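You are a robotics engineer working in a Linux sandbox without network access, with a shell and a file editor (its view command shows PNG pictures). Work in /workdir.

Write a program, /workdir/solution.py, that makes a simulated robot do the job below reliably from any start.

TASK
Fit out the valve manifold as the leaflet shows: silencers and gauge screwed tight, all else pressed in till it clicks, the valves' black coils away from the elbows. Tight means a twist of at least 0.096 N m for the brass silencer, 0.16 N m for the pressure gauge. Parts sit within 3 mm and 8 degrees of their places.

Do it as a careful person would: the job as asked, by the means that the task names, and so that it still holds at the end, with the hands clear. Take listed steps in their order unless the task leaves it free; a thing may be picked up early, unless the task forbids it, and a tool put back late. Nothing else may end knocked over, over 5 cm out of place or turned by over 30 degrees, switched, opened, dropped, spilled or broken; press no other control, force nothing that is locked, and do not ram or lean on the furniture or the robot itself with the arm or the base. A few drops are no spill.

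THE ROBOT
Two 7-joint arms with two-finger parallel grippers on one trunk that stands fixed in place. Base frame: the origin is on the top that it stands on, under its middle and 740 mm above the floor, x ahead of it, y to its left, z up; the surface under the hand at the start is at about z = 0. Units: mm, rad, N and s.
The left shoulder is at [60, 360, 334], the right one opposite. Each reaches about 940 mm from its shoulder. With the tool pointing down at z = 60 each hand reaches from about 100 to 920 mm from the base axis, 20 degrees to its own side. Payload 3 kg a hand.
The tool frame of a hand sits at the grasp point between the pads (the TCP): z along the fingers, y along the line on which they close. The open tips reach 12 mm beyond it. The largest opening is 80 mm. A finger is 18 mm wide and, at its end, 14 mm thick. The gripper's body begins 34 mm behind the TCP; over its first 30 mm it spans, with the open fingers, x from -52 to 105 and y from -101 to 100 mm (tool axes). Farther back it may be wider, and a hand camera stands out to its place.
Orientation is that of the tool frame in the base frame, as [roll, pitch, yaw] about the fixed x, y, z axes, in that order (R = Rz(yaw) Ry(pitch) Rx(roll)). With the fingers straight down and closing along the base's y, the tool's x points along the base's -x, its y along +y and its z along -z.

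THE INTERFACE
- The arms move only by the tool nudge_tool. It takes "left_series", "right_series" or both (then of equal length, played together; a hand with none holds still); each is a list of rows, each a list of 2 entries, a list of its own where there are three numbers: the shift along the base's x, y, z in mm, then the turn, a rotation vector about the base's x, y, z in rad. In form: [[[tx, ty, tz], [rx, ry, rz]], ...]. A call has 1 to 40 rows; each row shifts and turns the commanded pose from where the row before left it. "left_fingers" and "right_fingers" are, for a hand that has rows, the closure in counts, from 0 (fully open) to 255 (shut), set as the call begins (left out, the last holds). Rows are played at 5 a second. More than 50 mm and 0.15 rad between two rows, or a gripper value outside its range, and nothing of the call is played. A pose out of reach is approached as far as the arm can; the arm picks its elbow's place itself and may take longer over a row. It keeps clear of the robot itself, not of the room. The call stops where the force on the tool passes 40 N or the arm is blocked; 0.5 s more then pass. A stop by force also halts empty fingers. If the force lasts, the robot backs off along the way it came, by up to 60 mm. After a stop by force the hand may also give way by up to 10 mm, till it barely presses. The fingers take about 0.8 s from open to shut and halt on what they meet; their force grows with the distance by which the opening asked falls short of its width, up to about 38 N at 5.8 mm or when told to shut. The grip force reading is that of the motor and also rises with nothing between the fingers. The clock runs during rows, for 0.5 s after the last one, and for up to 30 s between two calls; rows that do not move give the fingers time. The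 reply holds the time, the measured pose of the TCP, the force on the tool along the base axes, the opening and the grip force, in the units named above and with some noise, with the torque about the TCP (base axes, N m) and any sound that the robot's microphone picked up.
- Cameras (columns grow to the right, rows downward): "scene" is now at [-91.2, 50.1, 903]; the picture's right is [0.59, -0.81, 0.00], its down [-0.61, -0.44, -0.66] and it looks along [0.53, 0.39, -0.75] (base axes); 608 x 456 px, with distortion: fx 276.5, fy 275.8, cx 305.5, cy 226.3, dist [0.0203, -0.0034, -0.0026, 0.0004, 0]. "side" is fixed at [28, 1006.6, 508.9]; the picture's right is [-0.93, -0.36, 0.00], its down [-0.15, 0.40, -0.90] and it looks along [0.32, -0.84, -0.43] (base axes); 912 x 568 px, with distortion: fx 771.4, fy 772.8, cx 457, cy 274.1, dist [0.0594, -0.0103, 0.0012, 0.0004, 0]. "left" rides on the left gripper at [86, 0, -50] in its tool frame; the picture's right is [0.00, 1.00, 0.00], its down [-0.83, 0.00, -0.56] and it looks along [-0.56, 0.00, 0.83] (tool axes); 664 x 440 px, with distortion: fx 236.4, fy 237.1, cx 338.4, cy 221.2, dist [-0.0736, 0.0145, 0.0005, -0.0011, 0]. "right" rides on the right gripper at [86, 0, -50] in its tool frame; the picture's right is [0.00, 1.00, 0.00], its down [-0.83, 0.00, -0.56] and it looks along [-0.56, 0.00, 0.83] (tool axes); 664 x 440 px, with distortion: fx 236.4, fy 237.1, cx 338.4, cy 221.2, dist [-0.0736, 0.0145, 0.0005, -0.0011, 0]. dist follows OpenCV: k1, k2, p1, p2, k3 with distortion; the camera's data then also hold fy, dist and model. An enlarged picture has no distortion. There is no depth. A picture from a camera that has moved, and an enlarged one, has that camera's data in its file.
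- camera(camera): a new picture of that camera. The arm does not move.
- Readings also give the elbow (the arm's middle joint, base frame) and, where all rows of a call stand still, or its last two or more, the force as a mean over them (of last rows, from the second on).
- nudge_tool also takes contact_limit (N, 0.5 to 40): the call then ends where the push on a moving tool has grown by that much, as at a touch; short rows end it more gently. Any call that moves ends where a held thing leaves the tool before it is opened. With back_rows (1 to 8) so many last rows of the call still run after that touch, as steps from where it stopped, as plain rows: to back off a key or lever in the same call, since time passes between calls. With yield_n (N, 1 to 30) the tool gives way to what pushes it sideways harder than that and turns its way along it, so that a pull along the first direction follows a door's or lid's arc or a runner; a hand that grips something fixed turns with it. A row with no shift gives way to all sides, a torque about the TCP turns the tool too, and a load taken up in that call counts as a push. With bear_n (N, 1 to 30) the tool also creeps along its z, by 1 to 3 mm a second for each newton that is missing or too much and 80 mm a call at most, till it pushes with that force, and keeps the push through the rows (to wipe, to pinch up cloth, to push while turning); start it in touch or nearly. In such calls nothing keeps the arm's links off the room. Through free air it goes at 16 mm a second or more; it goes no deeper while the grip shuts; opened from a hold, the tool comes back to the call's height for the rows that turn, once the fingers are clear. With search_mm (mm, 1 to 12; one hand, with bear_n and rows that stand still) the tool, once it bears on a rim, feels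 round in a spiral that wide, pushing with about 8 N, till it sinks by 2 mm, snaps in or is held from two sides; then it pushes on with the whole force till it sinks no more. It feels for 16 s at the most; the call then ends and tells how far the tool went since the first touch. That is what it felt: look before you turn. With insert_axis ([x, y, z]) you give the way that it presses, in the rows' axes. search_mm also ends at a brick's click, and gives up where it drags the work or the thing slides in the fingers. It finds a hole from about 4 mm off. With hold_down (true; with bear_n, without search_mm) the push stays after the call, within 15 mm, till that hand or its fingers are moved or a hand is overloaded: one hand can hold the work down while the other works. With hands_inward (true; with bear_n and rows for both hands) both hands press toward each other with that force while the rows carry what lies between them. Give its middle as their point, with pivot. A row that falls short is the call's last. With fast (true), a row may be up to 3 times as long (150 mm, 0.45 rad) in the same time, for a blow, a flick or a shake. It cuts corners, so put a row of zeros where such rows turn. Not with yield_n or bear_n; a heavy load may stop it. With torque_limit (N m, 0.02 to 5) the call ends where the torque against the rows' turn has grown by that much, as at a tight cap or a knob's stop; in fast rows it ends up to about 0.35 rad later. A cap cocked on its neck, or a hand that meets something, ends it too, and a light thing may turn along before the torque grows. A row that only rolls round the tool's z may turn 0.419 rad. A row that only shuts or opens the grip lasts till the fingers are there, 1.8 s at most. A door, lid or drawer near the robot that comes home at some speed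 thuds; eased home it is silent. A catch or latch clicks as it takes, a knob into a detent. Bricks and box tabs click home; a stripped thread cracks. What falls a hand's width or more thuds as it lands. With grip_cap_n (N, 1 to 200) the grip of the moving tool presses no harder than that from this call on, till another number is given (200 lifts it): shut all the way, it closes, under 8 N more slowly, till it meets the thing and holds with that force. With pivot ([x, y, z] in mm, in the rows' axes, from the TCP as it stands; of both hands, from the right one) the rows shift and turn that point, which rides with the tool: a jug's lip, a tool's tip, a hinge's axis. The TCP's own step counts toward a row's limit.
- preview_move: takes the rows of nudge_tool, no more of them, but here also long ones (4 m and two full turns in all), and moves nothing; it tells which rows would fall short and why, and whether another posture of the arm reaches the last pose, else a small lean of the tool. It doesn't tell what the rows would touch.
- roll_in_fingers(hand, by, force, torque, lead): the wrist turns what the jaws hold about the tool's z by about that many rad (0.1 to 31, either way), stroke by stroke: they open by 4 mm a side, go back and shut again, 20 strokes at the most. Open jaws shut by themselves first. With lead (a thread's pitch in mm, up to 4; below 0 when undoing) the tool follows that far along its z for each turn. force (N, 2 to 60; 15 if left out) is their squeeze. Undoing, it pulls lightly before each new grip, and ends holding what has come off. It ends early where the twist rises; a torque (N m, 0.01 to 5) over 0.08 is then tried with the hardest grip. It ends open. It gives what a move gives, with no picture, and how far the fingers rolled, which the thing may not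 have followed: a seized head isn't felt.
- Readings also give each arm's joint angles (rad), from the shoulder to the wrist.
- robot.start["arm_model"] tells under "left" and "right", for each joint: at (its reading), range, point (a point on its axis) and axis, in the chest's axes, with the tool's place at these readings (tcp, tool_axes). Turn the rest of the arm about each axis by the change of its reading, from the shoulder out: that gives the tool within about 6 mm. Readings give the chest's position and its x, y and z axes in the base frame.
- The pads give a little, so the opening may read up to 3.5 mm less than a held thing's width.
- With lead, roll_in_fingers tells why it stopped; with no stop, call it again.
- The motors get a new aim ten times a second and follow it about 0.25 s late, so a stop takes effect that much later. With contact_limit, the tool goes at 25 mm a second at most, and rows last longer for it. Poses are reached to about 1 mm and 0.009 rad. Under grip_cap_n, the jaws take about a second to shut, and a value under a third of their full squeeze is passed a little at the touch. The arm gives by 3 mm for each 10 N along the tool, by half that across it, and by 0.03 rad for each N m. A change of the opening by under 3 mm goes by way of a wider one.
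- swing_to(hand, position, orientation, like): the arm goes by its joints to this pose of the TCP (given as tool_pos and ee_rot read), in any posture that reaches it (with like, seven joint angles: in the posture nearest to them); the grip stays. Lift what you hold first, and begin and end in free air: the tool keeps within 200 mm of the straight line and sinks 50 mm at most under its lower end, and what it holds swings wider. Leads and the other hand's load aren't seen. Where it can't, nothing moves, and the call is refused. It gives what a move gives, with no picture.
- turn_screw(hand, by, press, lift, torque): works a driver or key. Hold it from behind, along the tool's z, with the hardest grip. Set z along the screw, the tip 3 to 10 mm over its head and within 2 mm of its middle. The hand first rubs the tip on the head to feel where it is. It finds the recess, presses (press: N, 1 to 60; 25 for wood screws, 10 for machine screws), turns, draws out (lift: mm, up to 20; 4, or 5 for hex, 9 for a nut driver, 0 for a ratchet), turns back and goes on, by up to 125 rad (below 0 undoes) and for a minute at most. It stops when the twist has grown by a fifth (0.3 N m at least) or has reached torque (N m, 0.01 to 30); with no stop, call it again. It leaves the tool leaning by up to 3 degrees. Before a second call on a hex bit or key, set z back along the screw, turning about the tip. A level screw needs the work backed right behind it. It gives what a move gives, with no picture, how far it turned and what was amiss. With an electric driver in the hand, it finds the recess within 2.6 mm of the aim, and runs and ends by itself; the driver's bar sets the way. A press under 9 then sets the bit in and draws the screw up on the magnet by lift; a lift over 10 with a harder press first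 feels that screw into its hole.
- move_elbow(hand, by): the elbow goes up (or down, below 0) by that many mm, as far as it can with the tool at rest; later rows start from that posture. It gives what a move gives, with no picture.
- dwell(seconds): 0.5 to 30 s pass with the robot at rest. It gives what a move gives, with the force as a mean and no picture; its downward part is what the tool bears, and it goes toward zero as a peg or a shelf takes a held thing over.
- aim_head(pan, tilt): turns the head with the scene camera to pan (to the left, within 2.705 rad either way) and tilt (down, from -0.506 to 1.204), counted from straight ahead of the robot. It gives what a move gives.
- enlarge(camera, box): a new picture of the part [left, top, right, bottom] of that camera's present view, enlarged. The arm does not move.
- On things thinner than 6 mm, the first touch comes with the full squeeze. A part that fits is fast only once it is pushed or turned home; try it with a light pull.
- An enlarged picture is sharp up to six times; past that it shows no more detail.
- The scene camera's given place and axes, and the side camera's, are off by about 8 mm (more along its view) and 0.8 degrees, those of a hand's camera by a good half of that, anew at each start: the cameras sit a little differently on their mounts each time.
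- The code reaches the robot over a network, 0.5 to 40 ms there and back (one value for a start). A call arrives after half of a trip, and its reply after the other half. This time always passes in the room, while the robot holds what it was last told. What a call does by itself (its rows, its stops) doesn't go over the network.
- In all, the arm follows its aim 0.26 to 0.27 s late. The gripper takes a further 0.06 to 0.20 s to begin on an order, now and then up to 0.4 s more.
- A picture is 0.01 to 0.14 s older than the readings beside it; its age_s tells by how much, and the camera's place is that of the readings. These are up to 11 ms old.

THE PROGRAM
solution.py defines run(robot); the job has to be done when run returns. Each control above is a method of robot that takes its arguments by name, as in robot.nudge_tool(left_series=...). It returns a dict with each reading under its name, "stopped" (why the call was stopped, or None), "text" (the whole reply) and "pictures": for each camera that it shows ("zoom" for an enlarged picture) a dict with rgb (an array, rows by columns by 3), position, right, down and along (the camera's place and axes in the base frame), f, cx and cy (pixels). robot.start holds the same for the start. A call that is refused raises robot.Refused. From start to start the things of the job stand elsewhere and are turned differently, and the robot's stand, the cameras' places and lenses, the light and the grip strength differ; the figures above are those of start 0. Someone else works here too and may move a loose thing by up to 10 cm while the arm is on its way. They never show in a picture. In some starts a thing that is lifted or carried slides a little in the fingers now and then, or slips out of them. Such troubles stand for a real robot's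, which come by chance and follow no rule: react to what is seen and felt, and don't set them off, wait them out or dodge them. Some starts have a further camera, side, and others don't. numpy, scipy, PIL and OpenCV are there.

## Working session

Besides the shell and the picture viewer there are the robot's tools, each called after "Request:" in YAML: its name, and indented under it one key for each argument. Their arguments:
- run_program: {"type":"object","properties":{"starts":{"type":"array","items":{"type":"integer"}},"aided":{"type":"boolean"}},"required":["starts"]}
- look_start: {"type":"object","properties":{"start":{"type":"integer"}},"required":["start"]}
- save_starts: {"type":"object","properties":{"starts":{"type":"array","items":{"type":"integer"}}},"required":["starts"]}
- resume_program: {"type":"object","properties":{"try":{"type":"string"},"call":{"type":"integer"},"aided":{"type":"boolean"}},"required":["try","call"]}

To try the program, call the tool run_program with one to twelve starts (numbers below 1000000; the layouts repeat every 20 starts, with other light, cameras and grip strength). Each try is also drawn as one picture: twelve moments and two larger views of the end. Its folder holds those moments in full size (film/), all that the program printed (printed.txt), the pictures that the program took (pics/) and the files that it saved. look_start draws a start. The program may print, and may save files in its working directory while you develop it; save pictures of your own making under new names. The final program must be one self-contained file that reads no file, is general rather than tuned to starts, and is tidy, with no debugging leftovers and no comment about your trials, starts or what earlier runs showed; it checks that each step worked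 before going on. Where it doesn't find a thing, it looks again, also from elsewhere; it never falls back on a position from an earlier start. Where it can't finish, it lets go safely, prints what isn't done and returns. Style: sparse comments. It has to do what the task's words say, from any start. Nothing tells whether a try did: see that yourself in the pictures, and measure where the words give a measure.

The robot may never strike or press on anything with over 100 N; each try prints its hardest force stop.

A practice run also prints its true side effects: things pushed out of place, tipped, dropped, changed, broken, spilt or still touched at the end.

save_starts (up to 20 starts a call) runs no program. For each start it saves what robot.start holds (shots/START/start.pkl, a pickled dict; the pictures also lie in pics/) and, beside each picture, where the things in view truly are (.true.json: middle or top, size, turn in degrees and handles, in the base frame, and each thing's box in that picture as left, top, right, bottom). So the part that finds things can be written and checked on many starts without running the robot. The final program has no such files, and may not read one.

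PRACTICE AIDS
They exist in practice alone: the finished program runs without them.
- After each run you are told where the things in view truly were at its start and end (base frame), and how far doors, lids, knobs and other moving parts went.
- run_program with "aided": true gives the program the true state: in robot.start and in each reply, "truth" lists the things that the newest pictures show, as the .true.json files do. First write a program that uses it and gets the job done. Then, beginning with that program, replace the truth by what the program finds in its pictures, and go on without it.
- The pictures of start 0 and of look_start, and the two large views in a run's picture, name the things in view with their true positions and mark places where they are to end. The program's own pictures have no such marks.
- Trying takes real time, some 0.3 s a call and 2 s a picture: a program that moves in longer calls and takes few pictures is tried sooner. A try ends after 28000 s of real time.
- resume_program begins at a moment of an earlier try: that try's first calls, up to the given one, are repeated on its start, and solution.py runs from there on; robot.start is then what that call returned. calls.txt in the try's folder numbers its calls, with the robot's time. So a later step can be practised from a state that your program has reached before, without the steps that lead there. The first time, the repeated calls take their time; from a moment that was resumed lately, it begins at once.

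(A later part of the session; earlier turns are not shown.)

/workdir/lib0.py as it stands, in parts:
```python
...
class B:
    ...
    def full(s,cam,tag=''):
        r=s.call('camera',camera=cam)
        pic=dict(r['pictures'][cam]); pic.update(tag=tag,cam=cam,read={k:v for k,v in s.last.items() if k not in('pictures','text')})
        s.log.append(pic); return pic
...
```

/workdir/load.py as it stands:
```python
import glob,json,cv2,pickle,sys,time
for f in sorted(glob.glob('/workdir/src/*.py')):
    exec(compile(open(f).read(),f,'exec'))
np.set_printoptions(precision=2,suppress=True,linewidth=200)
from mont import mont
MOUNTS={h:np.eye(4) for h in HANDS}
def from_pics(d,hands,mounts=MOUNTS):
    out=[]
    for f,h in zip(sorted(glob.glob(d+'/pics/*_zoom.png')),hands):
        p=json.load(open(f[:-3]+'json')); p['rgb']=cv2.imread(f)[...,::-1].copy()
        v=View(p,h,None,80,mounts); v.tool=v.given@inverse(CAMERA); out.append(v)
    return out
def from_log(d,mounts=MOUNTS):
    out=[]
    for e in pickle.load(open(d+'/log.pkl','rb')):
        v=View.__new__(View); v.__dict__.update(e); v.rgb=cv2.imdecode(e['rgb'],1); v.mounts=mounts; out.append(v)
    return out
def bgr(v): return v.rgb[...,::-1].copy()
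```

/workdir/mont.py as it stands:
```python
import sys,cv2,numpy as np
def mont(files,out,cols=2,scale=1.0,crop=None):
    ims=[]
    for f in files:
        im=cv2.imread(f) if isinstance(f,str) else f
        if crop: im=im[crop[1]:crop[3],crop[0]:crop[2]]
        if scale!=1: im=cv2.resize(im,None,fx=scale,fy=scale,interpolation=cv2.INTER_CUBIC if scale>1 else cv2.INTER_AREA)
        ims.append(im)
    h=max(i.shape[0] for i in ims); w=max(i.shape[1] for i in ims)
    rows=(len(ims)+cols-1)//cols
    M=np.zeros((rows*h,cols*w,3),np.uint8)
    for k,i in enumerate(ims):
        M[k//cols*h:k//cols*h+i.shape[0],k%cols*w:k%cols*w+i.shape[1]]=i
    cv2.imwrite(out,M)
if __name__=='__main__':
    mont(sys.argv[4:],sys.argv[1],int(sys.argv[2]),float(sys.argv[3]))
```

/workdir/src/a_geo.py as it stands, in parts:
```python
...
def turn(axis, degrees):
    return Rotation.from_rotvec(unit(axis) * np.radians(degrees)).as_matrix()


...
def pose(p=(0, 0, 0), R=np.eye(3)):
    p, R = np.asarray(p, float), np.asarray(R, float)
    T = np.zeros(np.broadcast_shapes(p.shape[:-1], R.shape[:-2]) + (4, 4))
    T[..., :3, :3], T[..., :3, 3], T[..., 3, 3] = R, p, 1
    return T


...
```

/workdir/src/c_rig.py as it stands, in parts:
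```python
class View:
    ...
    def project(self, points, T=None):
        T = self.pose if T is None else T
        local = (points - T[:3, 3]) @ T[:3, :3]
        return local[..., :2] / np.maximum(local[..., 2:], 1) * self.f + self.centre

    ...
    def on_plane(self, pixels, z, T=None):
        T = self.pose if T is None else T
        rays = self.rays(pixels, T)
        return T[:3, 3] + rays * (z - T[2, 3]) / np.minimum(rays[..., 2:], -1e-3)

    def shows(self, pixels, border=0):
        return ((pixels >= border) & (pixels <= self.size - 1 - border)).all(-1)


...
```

Request:
run_program:
  starts: [3,1]
  aided: true

```text
start 3: the program ran to its end; ended at 40 s after 28 calls; force stops 0; side effects: none; picture: runs/007_start3/film.png
truly, at the start (base frame, mm): blue valve middle [459.0, 246.0, 35.0], turned -90.0 degrees; orange valve middle [376.0, 332.0, 9.0], turned 24.0 degrees; green valve middle [455.0, 435.0, 27.0], turned -74.0 degrees; blanking module middle [383.0, 197.0, 15.0], turned -168.0 degrees; elbow connector middle [357.0, -82.0, 19.0], turned 50.0 degrees; elbow connector middle [254.0, -77.0, 19.0], turned -104.0 degrees; elbow connector middle [551.0, -106.0, 19.0], turned -160.0 degrees; stop plug middle [341.0, -29.0, 17.0], turned 86.0 degrees; brass silencer middle [488.0, -139.0, 23.0], turned 172.0 degrees; brass silencer middle [381.0, 69.0, 23.0], turned 58.0 degrees; pressure gauge middle [422.0, -113.0, 22.0], turned 35.0 degrees; leaflet middle [624.0, 150.0, 133.0], turned -90.0 degrees; valve holder middle [459.0, 272.0, 10.0], turned -90.0 degrees; leaflet middle [624.0, -390.0, 133.0], turned -90.0 degrees; pin carrier middle [455.0, -265.0, 29.0], turned -75.0 degrees; output flange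 middle [460.0, -170.0, 7.0], turned -90.0 degrees
truly, at the end (base frame, mm): blue valve middle [459.0, 246.0, 35.0], turned -90.0 degrees; orange valve middle [376.0, 332.0, 9.0], turned 24.0 degrees; green valve middle [455.0, 435.0, 27.0], turned -74.0 degrees; blanking module middle [383.0, 197.0, 15.0], turned -168.0 degrees; elbow connector middle [357.0, -82.0, 19.0], turned 50.0 degrees; elbow connector middle [254.0, -77.0, 19.0], turned -104.0 degrees; elbow connector middle [551.0, -106.0, 19.0], turned -160.0 degrees; stop plug middle [341.0, -29.0, 17.0], turned 86.0 degrees; brass silencer middle [488.0, -139.0, 23.0], turned 172.0 degrees; brass silencer middle [381.0, 69.0, 23.0], turned 58.0 degrees; pressure gauge middle [422.0, -113.0, 22.0], turned 35.0 degrees; valve holder middle [459.0, 272.0, 10.0], turned -90.0 degrees; pin carrier middle [455.0, -265.0, 29.0], turned -75.0 degrees; leaflet middle [624.0, 150.0, 133.0], turned -90.0 degrees; third main switch middle [620.0, 543.0, 8.0], turned to 90.0 degrees (shut 0.0, open 90.0); brass cam middle [360.0, -265.0, 10.0], turned -40.0 degrees
truly, parts that move: third main switch turns from 0 (shut) to 90 (open) degrees: 90 at the start, 90 to 90 on the way, 90 at the end
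Mon Dec 21 18:01:22 2026
cal 13 1 9.7; cal 16 1 11.0; cal 21 1 12.9;   swing dev left [ 0.79  0.01  0.01  2.36 -0.11  1.19  1.38] [-0.3   0.    0.3  -0.   -0.01  0.    0.01]
cal 26 2 16.2; cal 30 2 18.1; FAIL valve 0 2 no free posture
valve 38 3 25.6;   swing dev left [-0.07  0.03 -0.02  2.6   0.41  1.05 -2.06] [ 0.19 -0.   -0.19  0.    0.01 -0.   -0.01]
valve 42 3 28.5; FAIL valve 0 35 no free posture
edge 46 3 30.9; edge 51 4 35.0; edge 55 4 36.9; edge 58 4 39.0; edge 61 4 40.3; Mon Dec 21 18:02:23 2026

start 1: the program ran to its end; ended at 89 s after 59 calls; force stops 0; side effects: none; picture: runs/007_start1/film.png
truly, at the start (base frame, mm): blue valve middle [257.0, 374.0, 27.0], turned -43.0 degrees; orange valve middle [540.0, 420.0, 27.0], turned 130.0 degrees; green valve middle [386.0, 424.0, 27.0], turned 64.0 degrees; blanking module middle [328.0, 218.0, 15.0], turned -75.0 degrees; elbow connector middle [331.0, 161.0, 19.0], turned 71.0 degrees; elbow connector middle [459.0, -50.0, 7.0], turned 32.0 degrees; elbow connector middle [316.0, 324.0, 19.0], turned 1.0 degrees; stop plug middle [341.0, 20.0, 17.0], turned 20.0 degrees; brass silencer middle [473.0, -118.0, 23.0], turned -9.0 degrees; brass silencer middle [338.0, 100.0, 23.0], turned 23.0 degrees; pressure gauge middle [350.0, -69.0, 22.0], turned -105.0 degrees; leaflet middle [574.0, 150.0, 133.0], turned -90.0 degrees; third main switch middle [571.0, 542.0, 8.0], turned to 90.0 degrees (shut 0.0, open 90.0); fitting holder middle [405.0, 25.0, 10.0], turned -90.0 degrees; valve holder middle [405.0, 275.0, 10.0], turned -90.0 degrees; output flange middle [410.0, -170.0, 7.0], turned -90.0 degrees
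truly, at the end (base frame, mm): blue valve middle [257.0, 374.0, 27.0], turned -43.0 degrees; orange valve middle [540.0, 420.0, 27.0], turned 130.0 degrees; green valve middle [386.0, 424.0, 27.0], turned 64.0 degrees; blanking module middle [328.0, 218.0, 15.0], turned -75.0 degrees; elbow connector middle [331.0, 161.0, 19.0], turned 71.0 degrees; elbow connector middle [459.0, -50.0, 7.0], turned 32.0 degrees; elbow connector middle [316.0, 324.0, 19.0], turned 1.0 degrees; stop plug middle [341.0, 20.0, 17.0], turned 20.0 degrees; brass silencer middle [473.0, -118.0, 23.0], turned -9.0 degrees; brass silencer middle [338.0, 100.0, 23.0], turned 23.0 degrees; pressure gauge middle [350.0, -69.0, 22.0], turned -105.0 degrees; leaflet middle [574.0, 150.0, 133.0], turned -90.0 degrees; valve holder middle [405.0, 275.0, 10.0], turned -90.0 degrees; fitting holder middle [405.0, 25.0, 10.0], turned -90.0 degrees; output flange middle [410.0, -170.0, 7.0], turned -90.0 degrees; ball bearing middle [320.0, -185.0, 6.0], turned -90.0 degrees
truly, parts that move: third main switch turns from 0 (shut) to 90 (open) degrees: 90 at the start, 90 to 90 on the way, 90 at the end
Mon Dec 21 18:01:22 2026
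cal 12 1 8.6; cal 16 1 10.0; cal 20 2 12.0; cal 26 2 15.4; cal 30 2 17.3; cal 36 2 22.7; cal 39 3 24.2; cal 42 3 26.3; cal 48 3 30.5; cal 52 3 33.6; [[ -0.    -1.     0.   400.  ]
 [ -0.56   0.     0.83 -40.31]
 [ -0.83   0.    -0.56 383.02]
 [  0.     0.     0.     1.  ]]
0 79.9 0.0
255 0.0 26.4
200 17.1 0.0
128 40.2 0.0
[-0.1  0.2  0.2] [ 0.01  0.12 -0.18]
[-0.1  0.2  0. ] [ 0.01  0.12 -0.12]
[-0.3  0.2  0. ] [ 0.03 -0.4   0.4 ]
[ 0.2 -0.7  0.5] [-0.05  0.11 -0.12]

[-0.1  0.2  0.4] [-0.05  0.11 -0.23]
[ 0.1  0.1 -0.8] [-0.05  0.11  0.4 ]
[-0.1  0.   0.5] [ 0.05 -0.4  -0.23]
[0.  0.  0.5] [-0.04  0.11 -0.18]

[ 0.2  0.7 -0.1] [-0.09 -0.02 -0.18]
[ 0.4 -0.5 -0.1] [0.02 0.   0.28]
[-0.4 -0.5  0. ] [ 0.03  0.01 -0.18]
[0.4 0.6 0.1] [ 0.03  0.01 -0.18]

Mon Dec 21 18:03:26 2026
```

```bash
cd /workdir; python3 - <<'E'
from load import *
V=from_log('runs/007_start1')
ims=[]
for v in V:
    if v.tag in('hand','finger'):
        # resample on the plane through the other tool that faces the camera
        s=0.6 if v.tag=='hand' else 0.2
        a,z=np.meshgrid(np.arange(-300,300)*s,np.arange(-340,60)*s if v.tag=='hand' else np.arange(-270,130)*s)
        T=v.other; ax=T[:3,0] if abs(T[0,0])>.7 else T[:3,1]
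        P=T[:3,3]+a[...,None]*ax+z[...,None]*T[:3,2]
        uv=v.project(P).astype(np.float32); im=cv2.remap(bgr(v),uv[...,0],uv[...,1],cv2.INTER_CUBIC)
        st=50 if v.tag=='hand' else 10
        for k in range(-200,201,st):
            x=int(300+k/s); cv2.line(im,(x,0),(x,400),(0,180,0),1); cv2.putText(im,str(k),(x+1,10),0,.35,(0,255,255))
            y=int((340 if v.tag=='hand' else 270)+k/s); cv2.line(im,(0,y),(600,y),(0,180,0),1); cv2.putText(im,str(k),(1,y-1),0,.35,(0,255,255))
        ims.append(im)
mont(ims[0::2]+ims[1::2]+[bgr(v) for v in V if v.tag=='own']+[bgr(v) for v in from_log('runs/007_start3') if v.tag=='valve'],'v/a.png',3,0.9)
E
```

```text
(no output)
```

View /workdir/v/a.png

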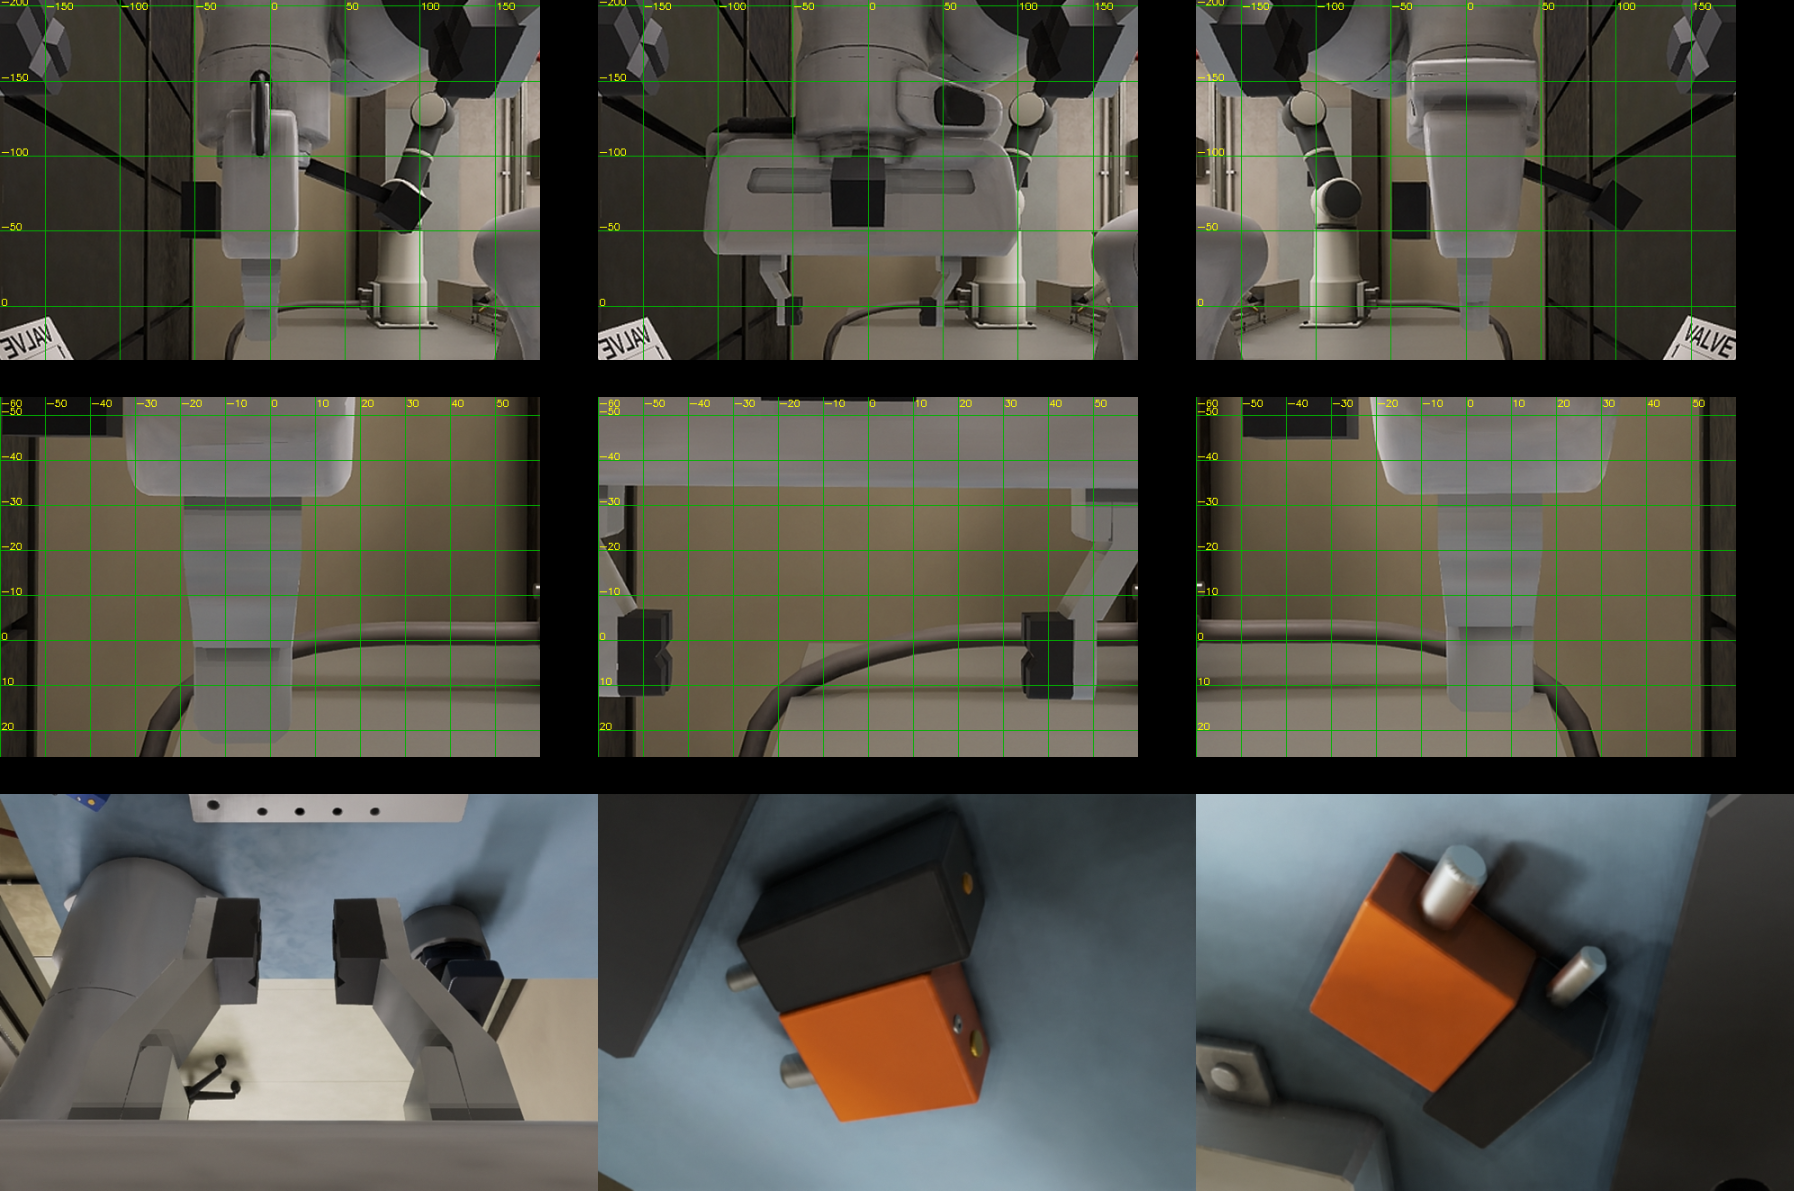

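```bash
cd /workdir
cat > cal2.py <<'E'
from load import *
V=from_pics('runs/006_start2',['left']*6+['right']*10+['left']*7+['right']*40)
H=np.array([[x,y] for y in(62,26,-10,-46) for x in(-33,0,30)]+[[-26,108],[26,108],[0,-104]],float)
rad=np.array([4.3,4.8,3.3]*4+[5.3,5.3,6.6])
def corr(c): return pose(c[:3],Rotation.from_rotvec(c[3:]).as_matrix())
def blobs(v):
    g=cv2.GaussianBlur(v.rgb.astype(np.float32).mean(2),(0,0),1)
    k=int(v.f/np.linalg.norm(v.pose[:3,3]-[245,150,25])*18)|1
    bg=cv2.morphologyEx(g,cv2.MORPH_CLOSE,np.ones((k,k),np.uint8))
    n,l,st,ce=cv2.connectedComponentsWithStats(((g<0.72*bg)&(bg>70)).astype(np.uint8))
    return np.array([ce[i] for i in range(1,n) if 30<st[i,4] and st[i,4]>0.6*st[i,2]*st[i,3]])
C=V[:16]; obs=[]
for v in C:
    b=blobs(v); X_=v.on_plane(b,25)[:,:2]-[245,150]
    best=max(((np.linalg.norm(X_[:,None]-H[None]-(x-h),axis=2).min(0)<2).sum(),tuple(x-h)) for x in X_ for h in H if np.linalg.norm(x-h)<15)
    D=np.linalg.norm(X_[:,None]-H[None]-best[1],axis=2)
    obs.append(np.array([(j,*b[D[:,j].argmin()]) for j in range(15) if D[:,j].min()<2]))
def T_(v,x): return v.given@corr(x[:6] if v.hand=='left' else x[6:12])
def man(x): return (H+(x[16:46].reshape(-1,2) if len(x)>16 else 0))@turn(Z,x[15])[:2,:2].T+x[12:14]
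def f(x): return np.concatenate([(v.on_plane(o[:,1:],x[14],T_(v,x))[:,:2]-man(x)[o[:,0].astype(int)]).ravel() for v,o in zip(C,obs)])
s=least_squares(f,np.r_[np.zeros(12),245,150,25,0],x_scale='jac'); x=s.x; print(x[:3],x[6:9],x[12:],s.fun.std())
x=np.r_[x,np.zeros(30),rad,rad-1,1.0]
a=np.linspace(0,2*np.pi,32,endpoint=False); u=np.c_[np.cos(a),np.sin(a)]
def edges(v,x,w):
    g=cv2.GaussianBlur(v.rgb.astype(np.float32).mean(2),(0,0),0.6); out=[]
    for i,h in enumerate(man(x)):
      for ring in(0,1):
        rr=x[46+15*ring+i]+np.arange(-w-0.3,w+0.3,0.04)
        P=np.concatenate([h+u[:,None]*rr[None,:,None],np.full((32,len(rr),1),x[14]-ring*x[-1])],2)
        uv=v.project(P,T_(v,x))
        if not v.shows(uv,2).all(): continue
        val=ndimage.map_coordinates(g,[uv[...,1],uv[...,0]],order=1); d=np.abs(ndimage.gaussian_filter1d(val,2.5,axis=1,order=1))
        d=d[:,7:-7]; k=d.argmax(1)
        for j in range(32):
            if 0<k[j]<d.shape[1]-1 and d[j,k[j]]>0.5: out.append((i,ring,*uv[j,k[j]+7]))
    return np.array(out)
for w in(0.5,0.4,0.3,0.3):
    obs=[edges(v,x,w) for v in C]
    def f(x):
        M=man(x); r=[]
        for v,o in zip(C,obs):
            i,g=o[:,0].astype(int),o[:,1].astype(int)
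            r.append(np.linalg.norm(v.on_plane(o[:,2:],(x[14]-g*x[-1])[:,None],T_(v,x))[:,:2]-M[i],axis=1)-x[46+15*g+i])
        return np.concatenate(r+[x[16:46]*0.05])
    s=least_squares(f,x,x_scale='jac',loss='soft_l1',f_scale=0.05,max_nfev=15); x=s.x; print(x[:3],x[6:9],x[12:16],x[-1],s.fun.std())
print(np.c_[H+x[16:46].reshape(-1,2),x[46:61],x[61:76]].T)
pickle.dump({'left':corr(x[:6]),'right':corr(x[6:12])},open('m006.pkl','wb'))
MOUNTS.update(pickle.load(open('m006.pkl','rb')))
def ortho(v,c,half,s,z):
    a,b=np.meshgrid(np.arange(half[0],-half[0],-s),np.arange(half[1],-half[1],-s),indexing='ij')
    uv=v.project(np.stack([c[0]+a,c[1]+b,z+0*a],-1)).astype(np.float32)
    return cv2.remap(bgr(v),uv[...,0],uv[...,1],cv2.INTER_CUBIC)
im=ortho(V[6],x[12:14],(60,170),0.25,x[14])
for k in range(-160,161,20): cv2.line(im,(int((170-k)*4),0),(int((170-k)*4),480),(0,200,0),1); cv2.putText(im,str(k),(int((170-k)*4)+2,10),0,.4,(0,255,255))
for k in range(-60,61,20): cv2.line(im,(0,int((60-k)*4)),(1360,int((60-k)*4)),(0,200,0),1); cv2.putText(im,str(k),(2,int((60-k)*4)-2),0,.4,(0,255,255))
E3=[bgr(v) for v in from_log('runs/007_start3') if v.tag=='edge']
mont(E3[:4],'v/b.png',2,1); mont([im,cv2.imread('v/b.png')],'v/a.png',1,1)
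cv2.imwrite('v/a.png',np.vstack([im[:,:1328],cv2.imread('v/b.png')]))
E
python3 cal2.py
```

```text
[-0.51 -1.9   4.99] [ 3.27  1.79 -1.2 ] [249.09 151.14  26.01  -0.09] 0.3782550304015169
[-0.25 -1.72  5.29] [ 3.27  1.64 -0.98] [249.02 151.13  25.8   -0.14] 0.8133472265838794 0.24233762911824283
[-0.1  -1.72  5.37] [ 3.32  1.52 -0.89] [248.99 151.11  25.75  -0.16] 0.6944851233644037 0.2036601971495206
[-0.02 -1.75  5.39] [ 3.41  1.36 -0.87] [248.97 151.09  25.72  -0.18] 0.6351279230837359 0.15449783419653004
[ 0.06 -1.78  5.36] [ 3.54  1.19 -0.87] [248.96 151.07  25.7   -0.19] 0.5770295064680191 0.15448827375232183
[[ -33.18   -0.17   29.85  -33.14   -0.08   29.87  -33.08    0.09   30.01  -33.05   -0.01   29.96  -25.62   26.34    0.25]
 [  61.92   61.94   61.92   26.06   26.1    26.07  -10.07  -10.02   -9.92  -46.08  -46.02  -45.94  107.96  108.07 -104.01]
 [   4.49    4.92    3.44    4.5     4.91    3.45    4.51    4.89    3.4     4.51    4.96    3.46    5.44    5.26    6.53]
 [   3.94    4.44    2.71    4.04    4.43    2.83    3.97    4.57    3.02    3.9     4.39    2.74    4.8     4.59    5.6 ]]
```

View /workdir/v/a.png

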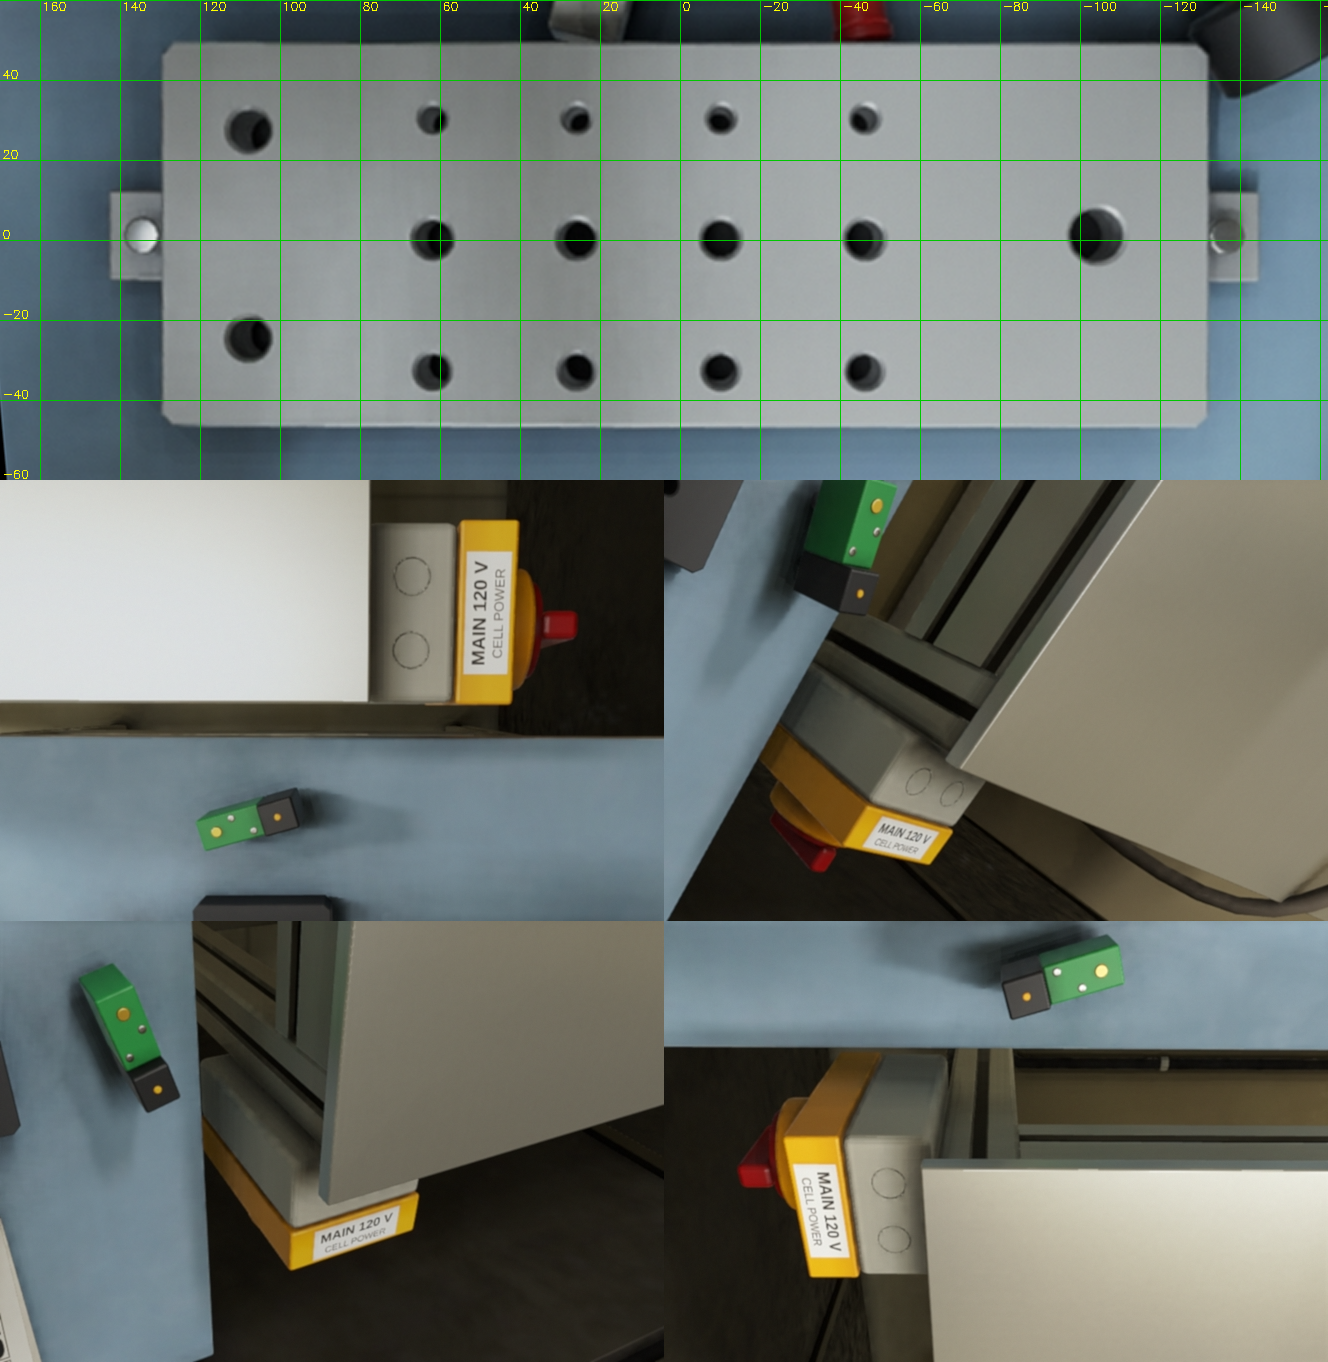

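```bash
cd /workdir; sed -i 's/^H=np.array.*/H=np.array([[x,y] for y in(63,27,-9,-45) for x in(-34,-1,29)]+[[-26,109],[26,109],[0,-103]],float)/; s/^rad=np.array.*/rad=np.array([5.1,5.6,4.1]*4+[6.1,6.1,7.3])/; s/for w in(0.5,0.4,0.3,0.3)/for w in(0.45,0.4,0.35,0.3,0.3,0.25,0.25)/' cal2.py; sed -i '/^im=ortho/,$d' cal2.py; cat >> cal2.py <<'E'
M=man(x)
for i in(6,7,8,14,13):
  for v in C[12:16]:
    P=np.concatenate([M[i]+u[:,None]*np.arange(2,9,0.2)[None,:,None],np.full((32,35,1),x[14])],2); uv=v.project(P)
    if v.shows(uv).all(): print(i,ndimage.map_coordinates(v.rgb.mean(2),[uv[...,1],uv[...,0]],order=1).mean(0).round().astype(int)); break
E3=[v for v in from_log('runs/007_start3') if v.tag=='edge']
def tri(obs): return least_squares(lambda p:np.concatenate([E3[k].project(p)-uv for k,uv in obs.items()]),[500.,500,100])
for o in({0:(369,221),1:(297,287),2:(328,281),3:(259,249)},{0:(511,223),1:(184,368),2:(292,347),3:(121,215)}):
    r=tri(o); print(r.x-[300,150,0],r.fun)
E
python3 cal2.py
```

```text
[-0.17 -2.28  5.02] [ 3.28  1.63 -1.2 ] [249.93 150.11  26.01  -0.05] 0.2908008007191897
[-0.19 -2.1   4.86] [ 3.36  1.52 -1.38] [250.07 150.07  26.47  -0.06] 1.167376510686816 0.2183977786211657
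[-0.19 -2.1   4.9 ] [ 3.39  1.46 -1.31] [250.15 150.05  26.7   -0.08] 1.2613797350765619 0.20082560223605236
[-0.18 -2.17  5.01] [ 3.36  1.46 -1.18] [250.18 150.05  26.82  -0.1 ] 1.3189007371176833 0.18247386068212462
[-0.18 -2.25  5.09] [ 3.34  1.48 -1.08] [250.18 150.05  26.86  -0.12] 1.356065956185837 0.15362678817908032
[-0.2  -2.3   5.15] [ 3.32  1.5  -1.03] [250.19 150.05  26.89  -0.13] 1.375379524601259 0.1520522998680866
[-0.22 -2.31  5.19] [ 3.3  1.5 -1. ] [250.2  150.05  26.91  -0.14] 1.3870087808155878 0.13214917135298282
[-0.26 -2.33  5.22] [ 3.27  1.5  -0.97] [250.21 150.05  26.92  -0.15] 1.3888582124558377 0.13151677061227837
[[ -33.94   -1.08   28.78  -33.95   -1.05   28.91  -33.88   -0.99   28.92  -33.93   -1.01   28.83  -25.85   26.11    0.13]
 [  62.93   62.95   62.89   27.     26.96   26.99   -9.05   -8.98   -8.89  -44.87  -44.85  -44.87  108.82  108.78 -102.81]
 [   4.83    5.24    3.69    4.86    5.28    3.77    4.87    5.25    3.76    4.75    5.16    3.65    5.9     5.96    6.96]
 [   4.23    4.81    3.46    4.28    4.81    3.39    4.19    4.82    3.36    4.33    4.76    3.39    5.09    5.17    6.68]]
6 [ 61  61  61  59  57  57  57  60  63  67  70  73  77  89 123 156 175 183 190 196 196 196 196 196 196 196 196 196 196 196 196 196 196 196 196]
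7 [ 21  24  26  27  29  30  32  34  35  36  40  47  54  60  70  87 116 144 156 164 169 172 172 172 172 172 172 172 172 172 172 172 172 172 172]
14 [ 12  12  12  12  11  11  11  10  10   9  10  12  14  16  18  19  21  22  23  24  26  27  33  57  95 116 118 118 127 144 148 147 147 147 147]
[220.63 349.33 105.95] [ 18.74   0.89   3.49  -2.32   8.98  -2.3   12.93 -10.13]
[291.05 348.24  76.37] [16.4   2.4   2.42 -4.89  6.53 -0.2  11.47 -6.58]
```

```bash
cd /workdir; cat > t2.py <<'E'
from load import *
MOUNTS.update(pickle.load(open('m006.pkl','rb')))
V=from_pics('runs/006_start2',['left']*6+['right']*10+['left']*7+['right']*40)
H=np.array([[x,y] for y in(63,27,-9,-45) for x in(-34,-1,29)]+[[-26,109],[26,109],[0,-103]],float)+[250.2,150.05]
ims=[]
for v in V[12:16]+V[24:25]+V[33:34]+[V[8],V[2],V[3]]:
  n=0
  for i in(14,13,12,7,6,8,1,0,2):
    a,b=np.meshgrid(np.arange(9,-9,-.1),np.arange(9,-9,-.1),indexing='ij')
    uv=v.project(np.stack([H[i,0]+a,H[i,1]+b,26.9+0*a],-1)).astype(np.float32)
    if v.shows(uv[30:-30,30:-30]).all() and n<3:
        im=cv2.remap(bgr(v),uv[...,0],uv[...,1],cv2.INTER_CUBIC); n+=1
        for k in range(0,181,10): im[88:93,min(k,179)]=(0,255,0); im[min(k,179),88:93]=(0,255,0)
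        cv2.putText(im,str(i),(2,12),0,.5,(0,255,255)); ims.append(im)
mont(ims,'v/a.png',9,1)
E
python3 t2.py
```

```text
(no output)
```

View /workdir/v/a.png

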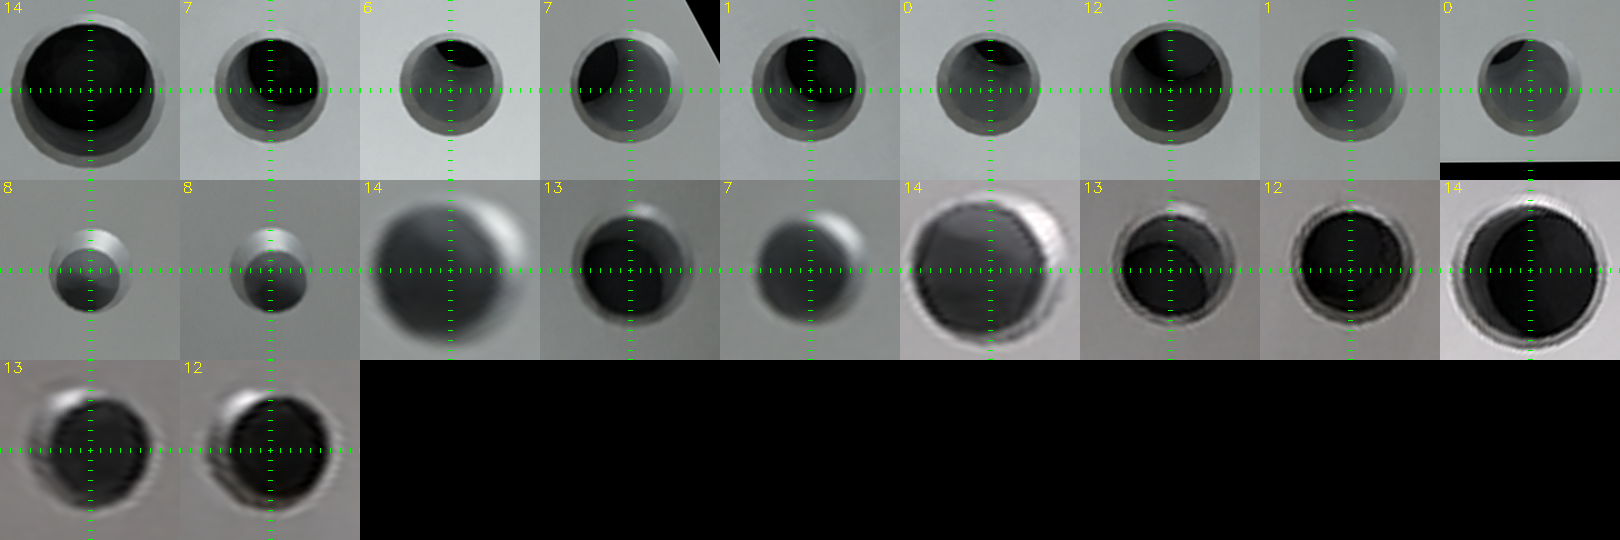

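```bash
cd /workdir; ls; wc -l src/* *.py
```

```text
cal0.py
cal1.py
cal2.py
devlib.py
dump.py
kin.py
kin0.py
lib0.py
load.py
m006.pkl
m1.py
m2.py
m2h.py
m3.py
m4.py
m5.py
mont.py
pics
raw.py
runs
shots
solution.py
src
start0
t1.py
t2.py
v
  105 src/a_geo.py
  123 src/b_arm.py
  213 src/c_rig.py
   26 cal0.py
   36 cal1.py
   61 cal2.py
   27 devlib.py
   12 dump.py
   53 kin.py
   30 kin0.py
   45 lib0.py
   18 load.py
   15 m1.py
   33 m2.py
   10 m2h.py
   38 m3.py
   34 m4.py
   37 m5.py
   16 mont.py
    8 raw.py
  505 solution.py
   15 t1.py
   15 t2.py
 1475 total
```

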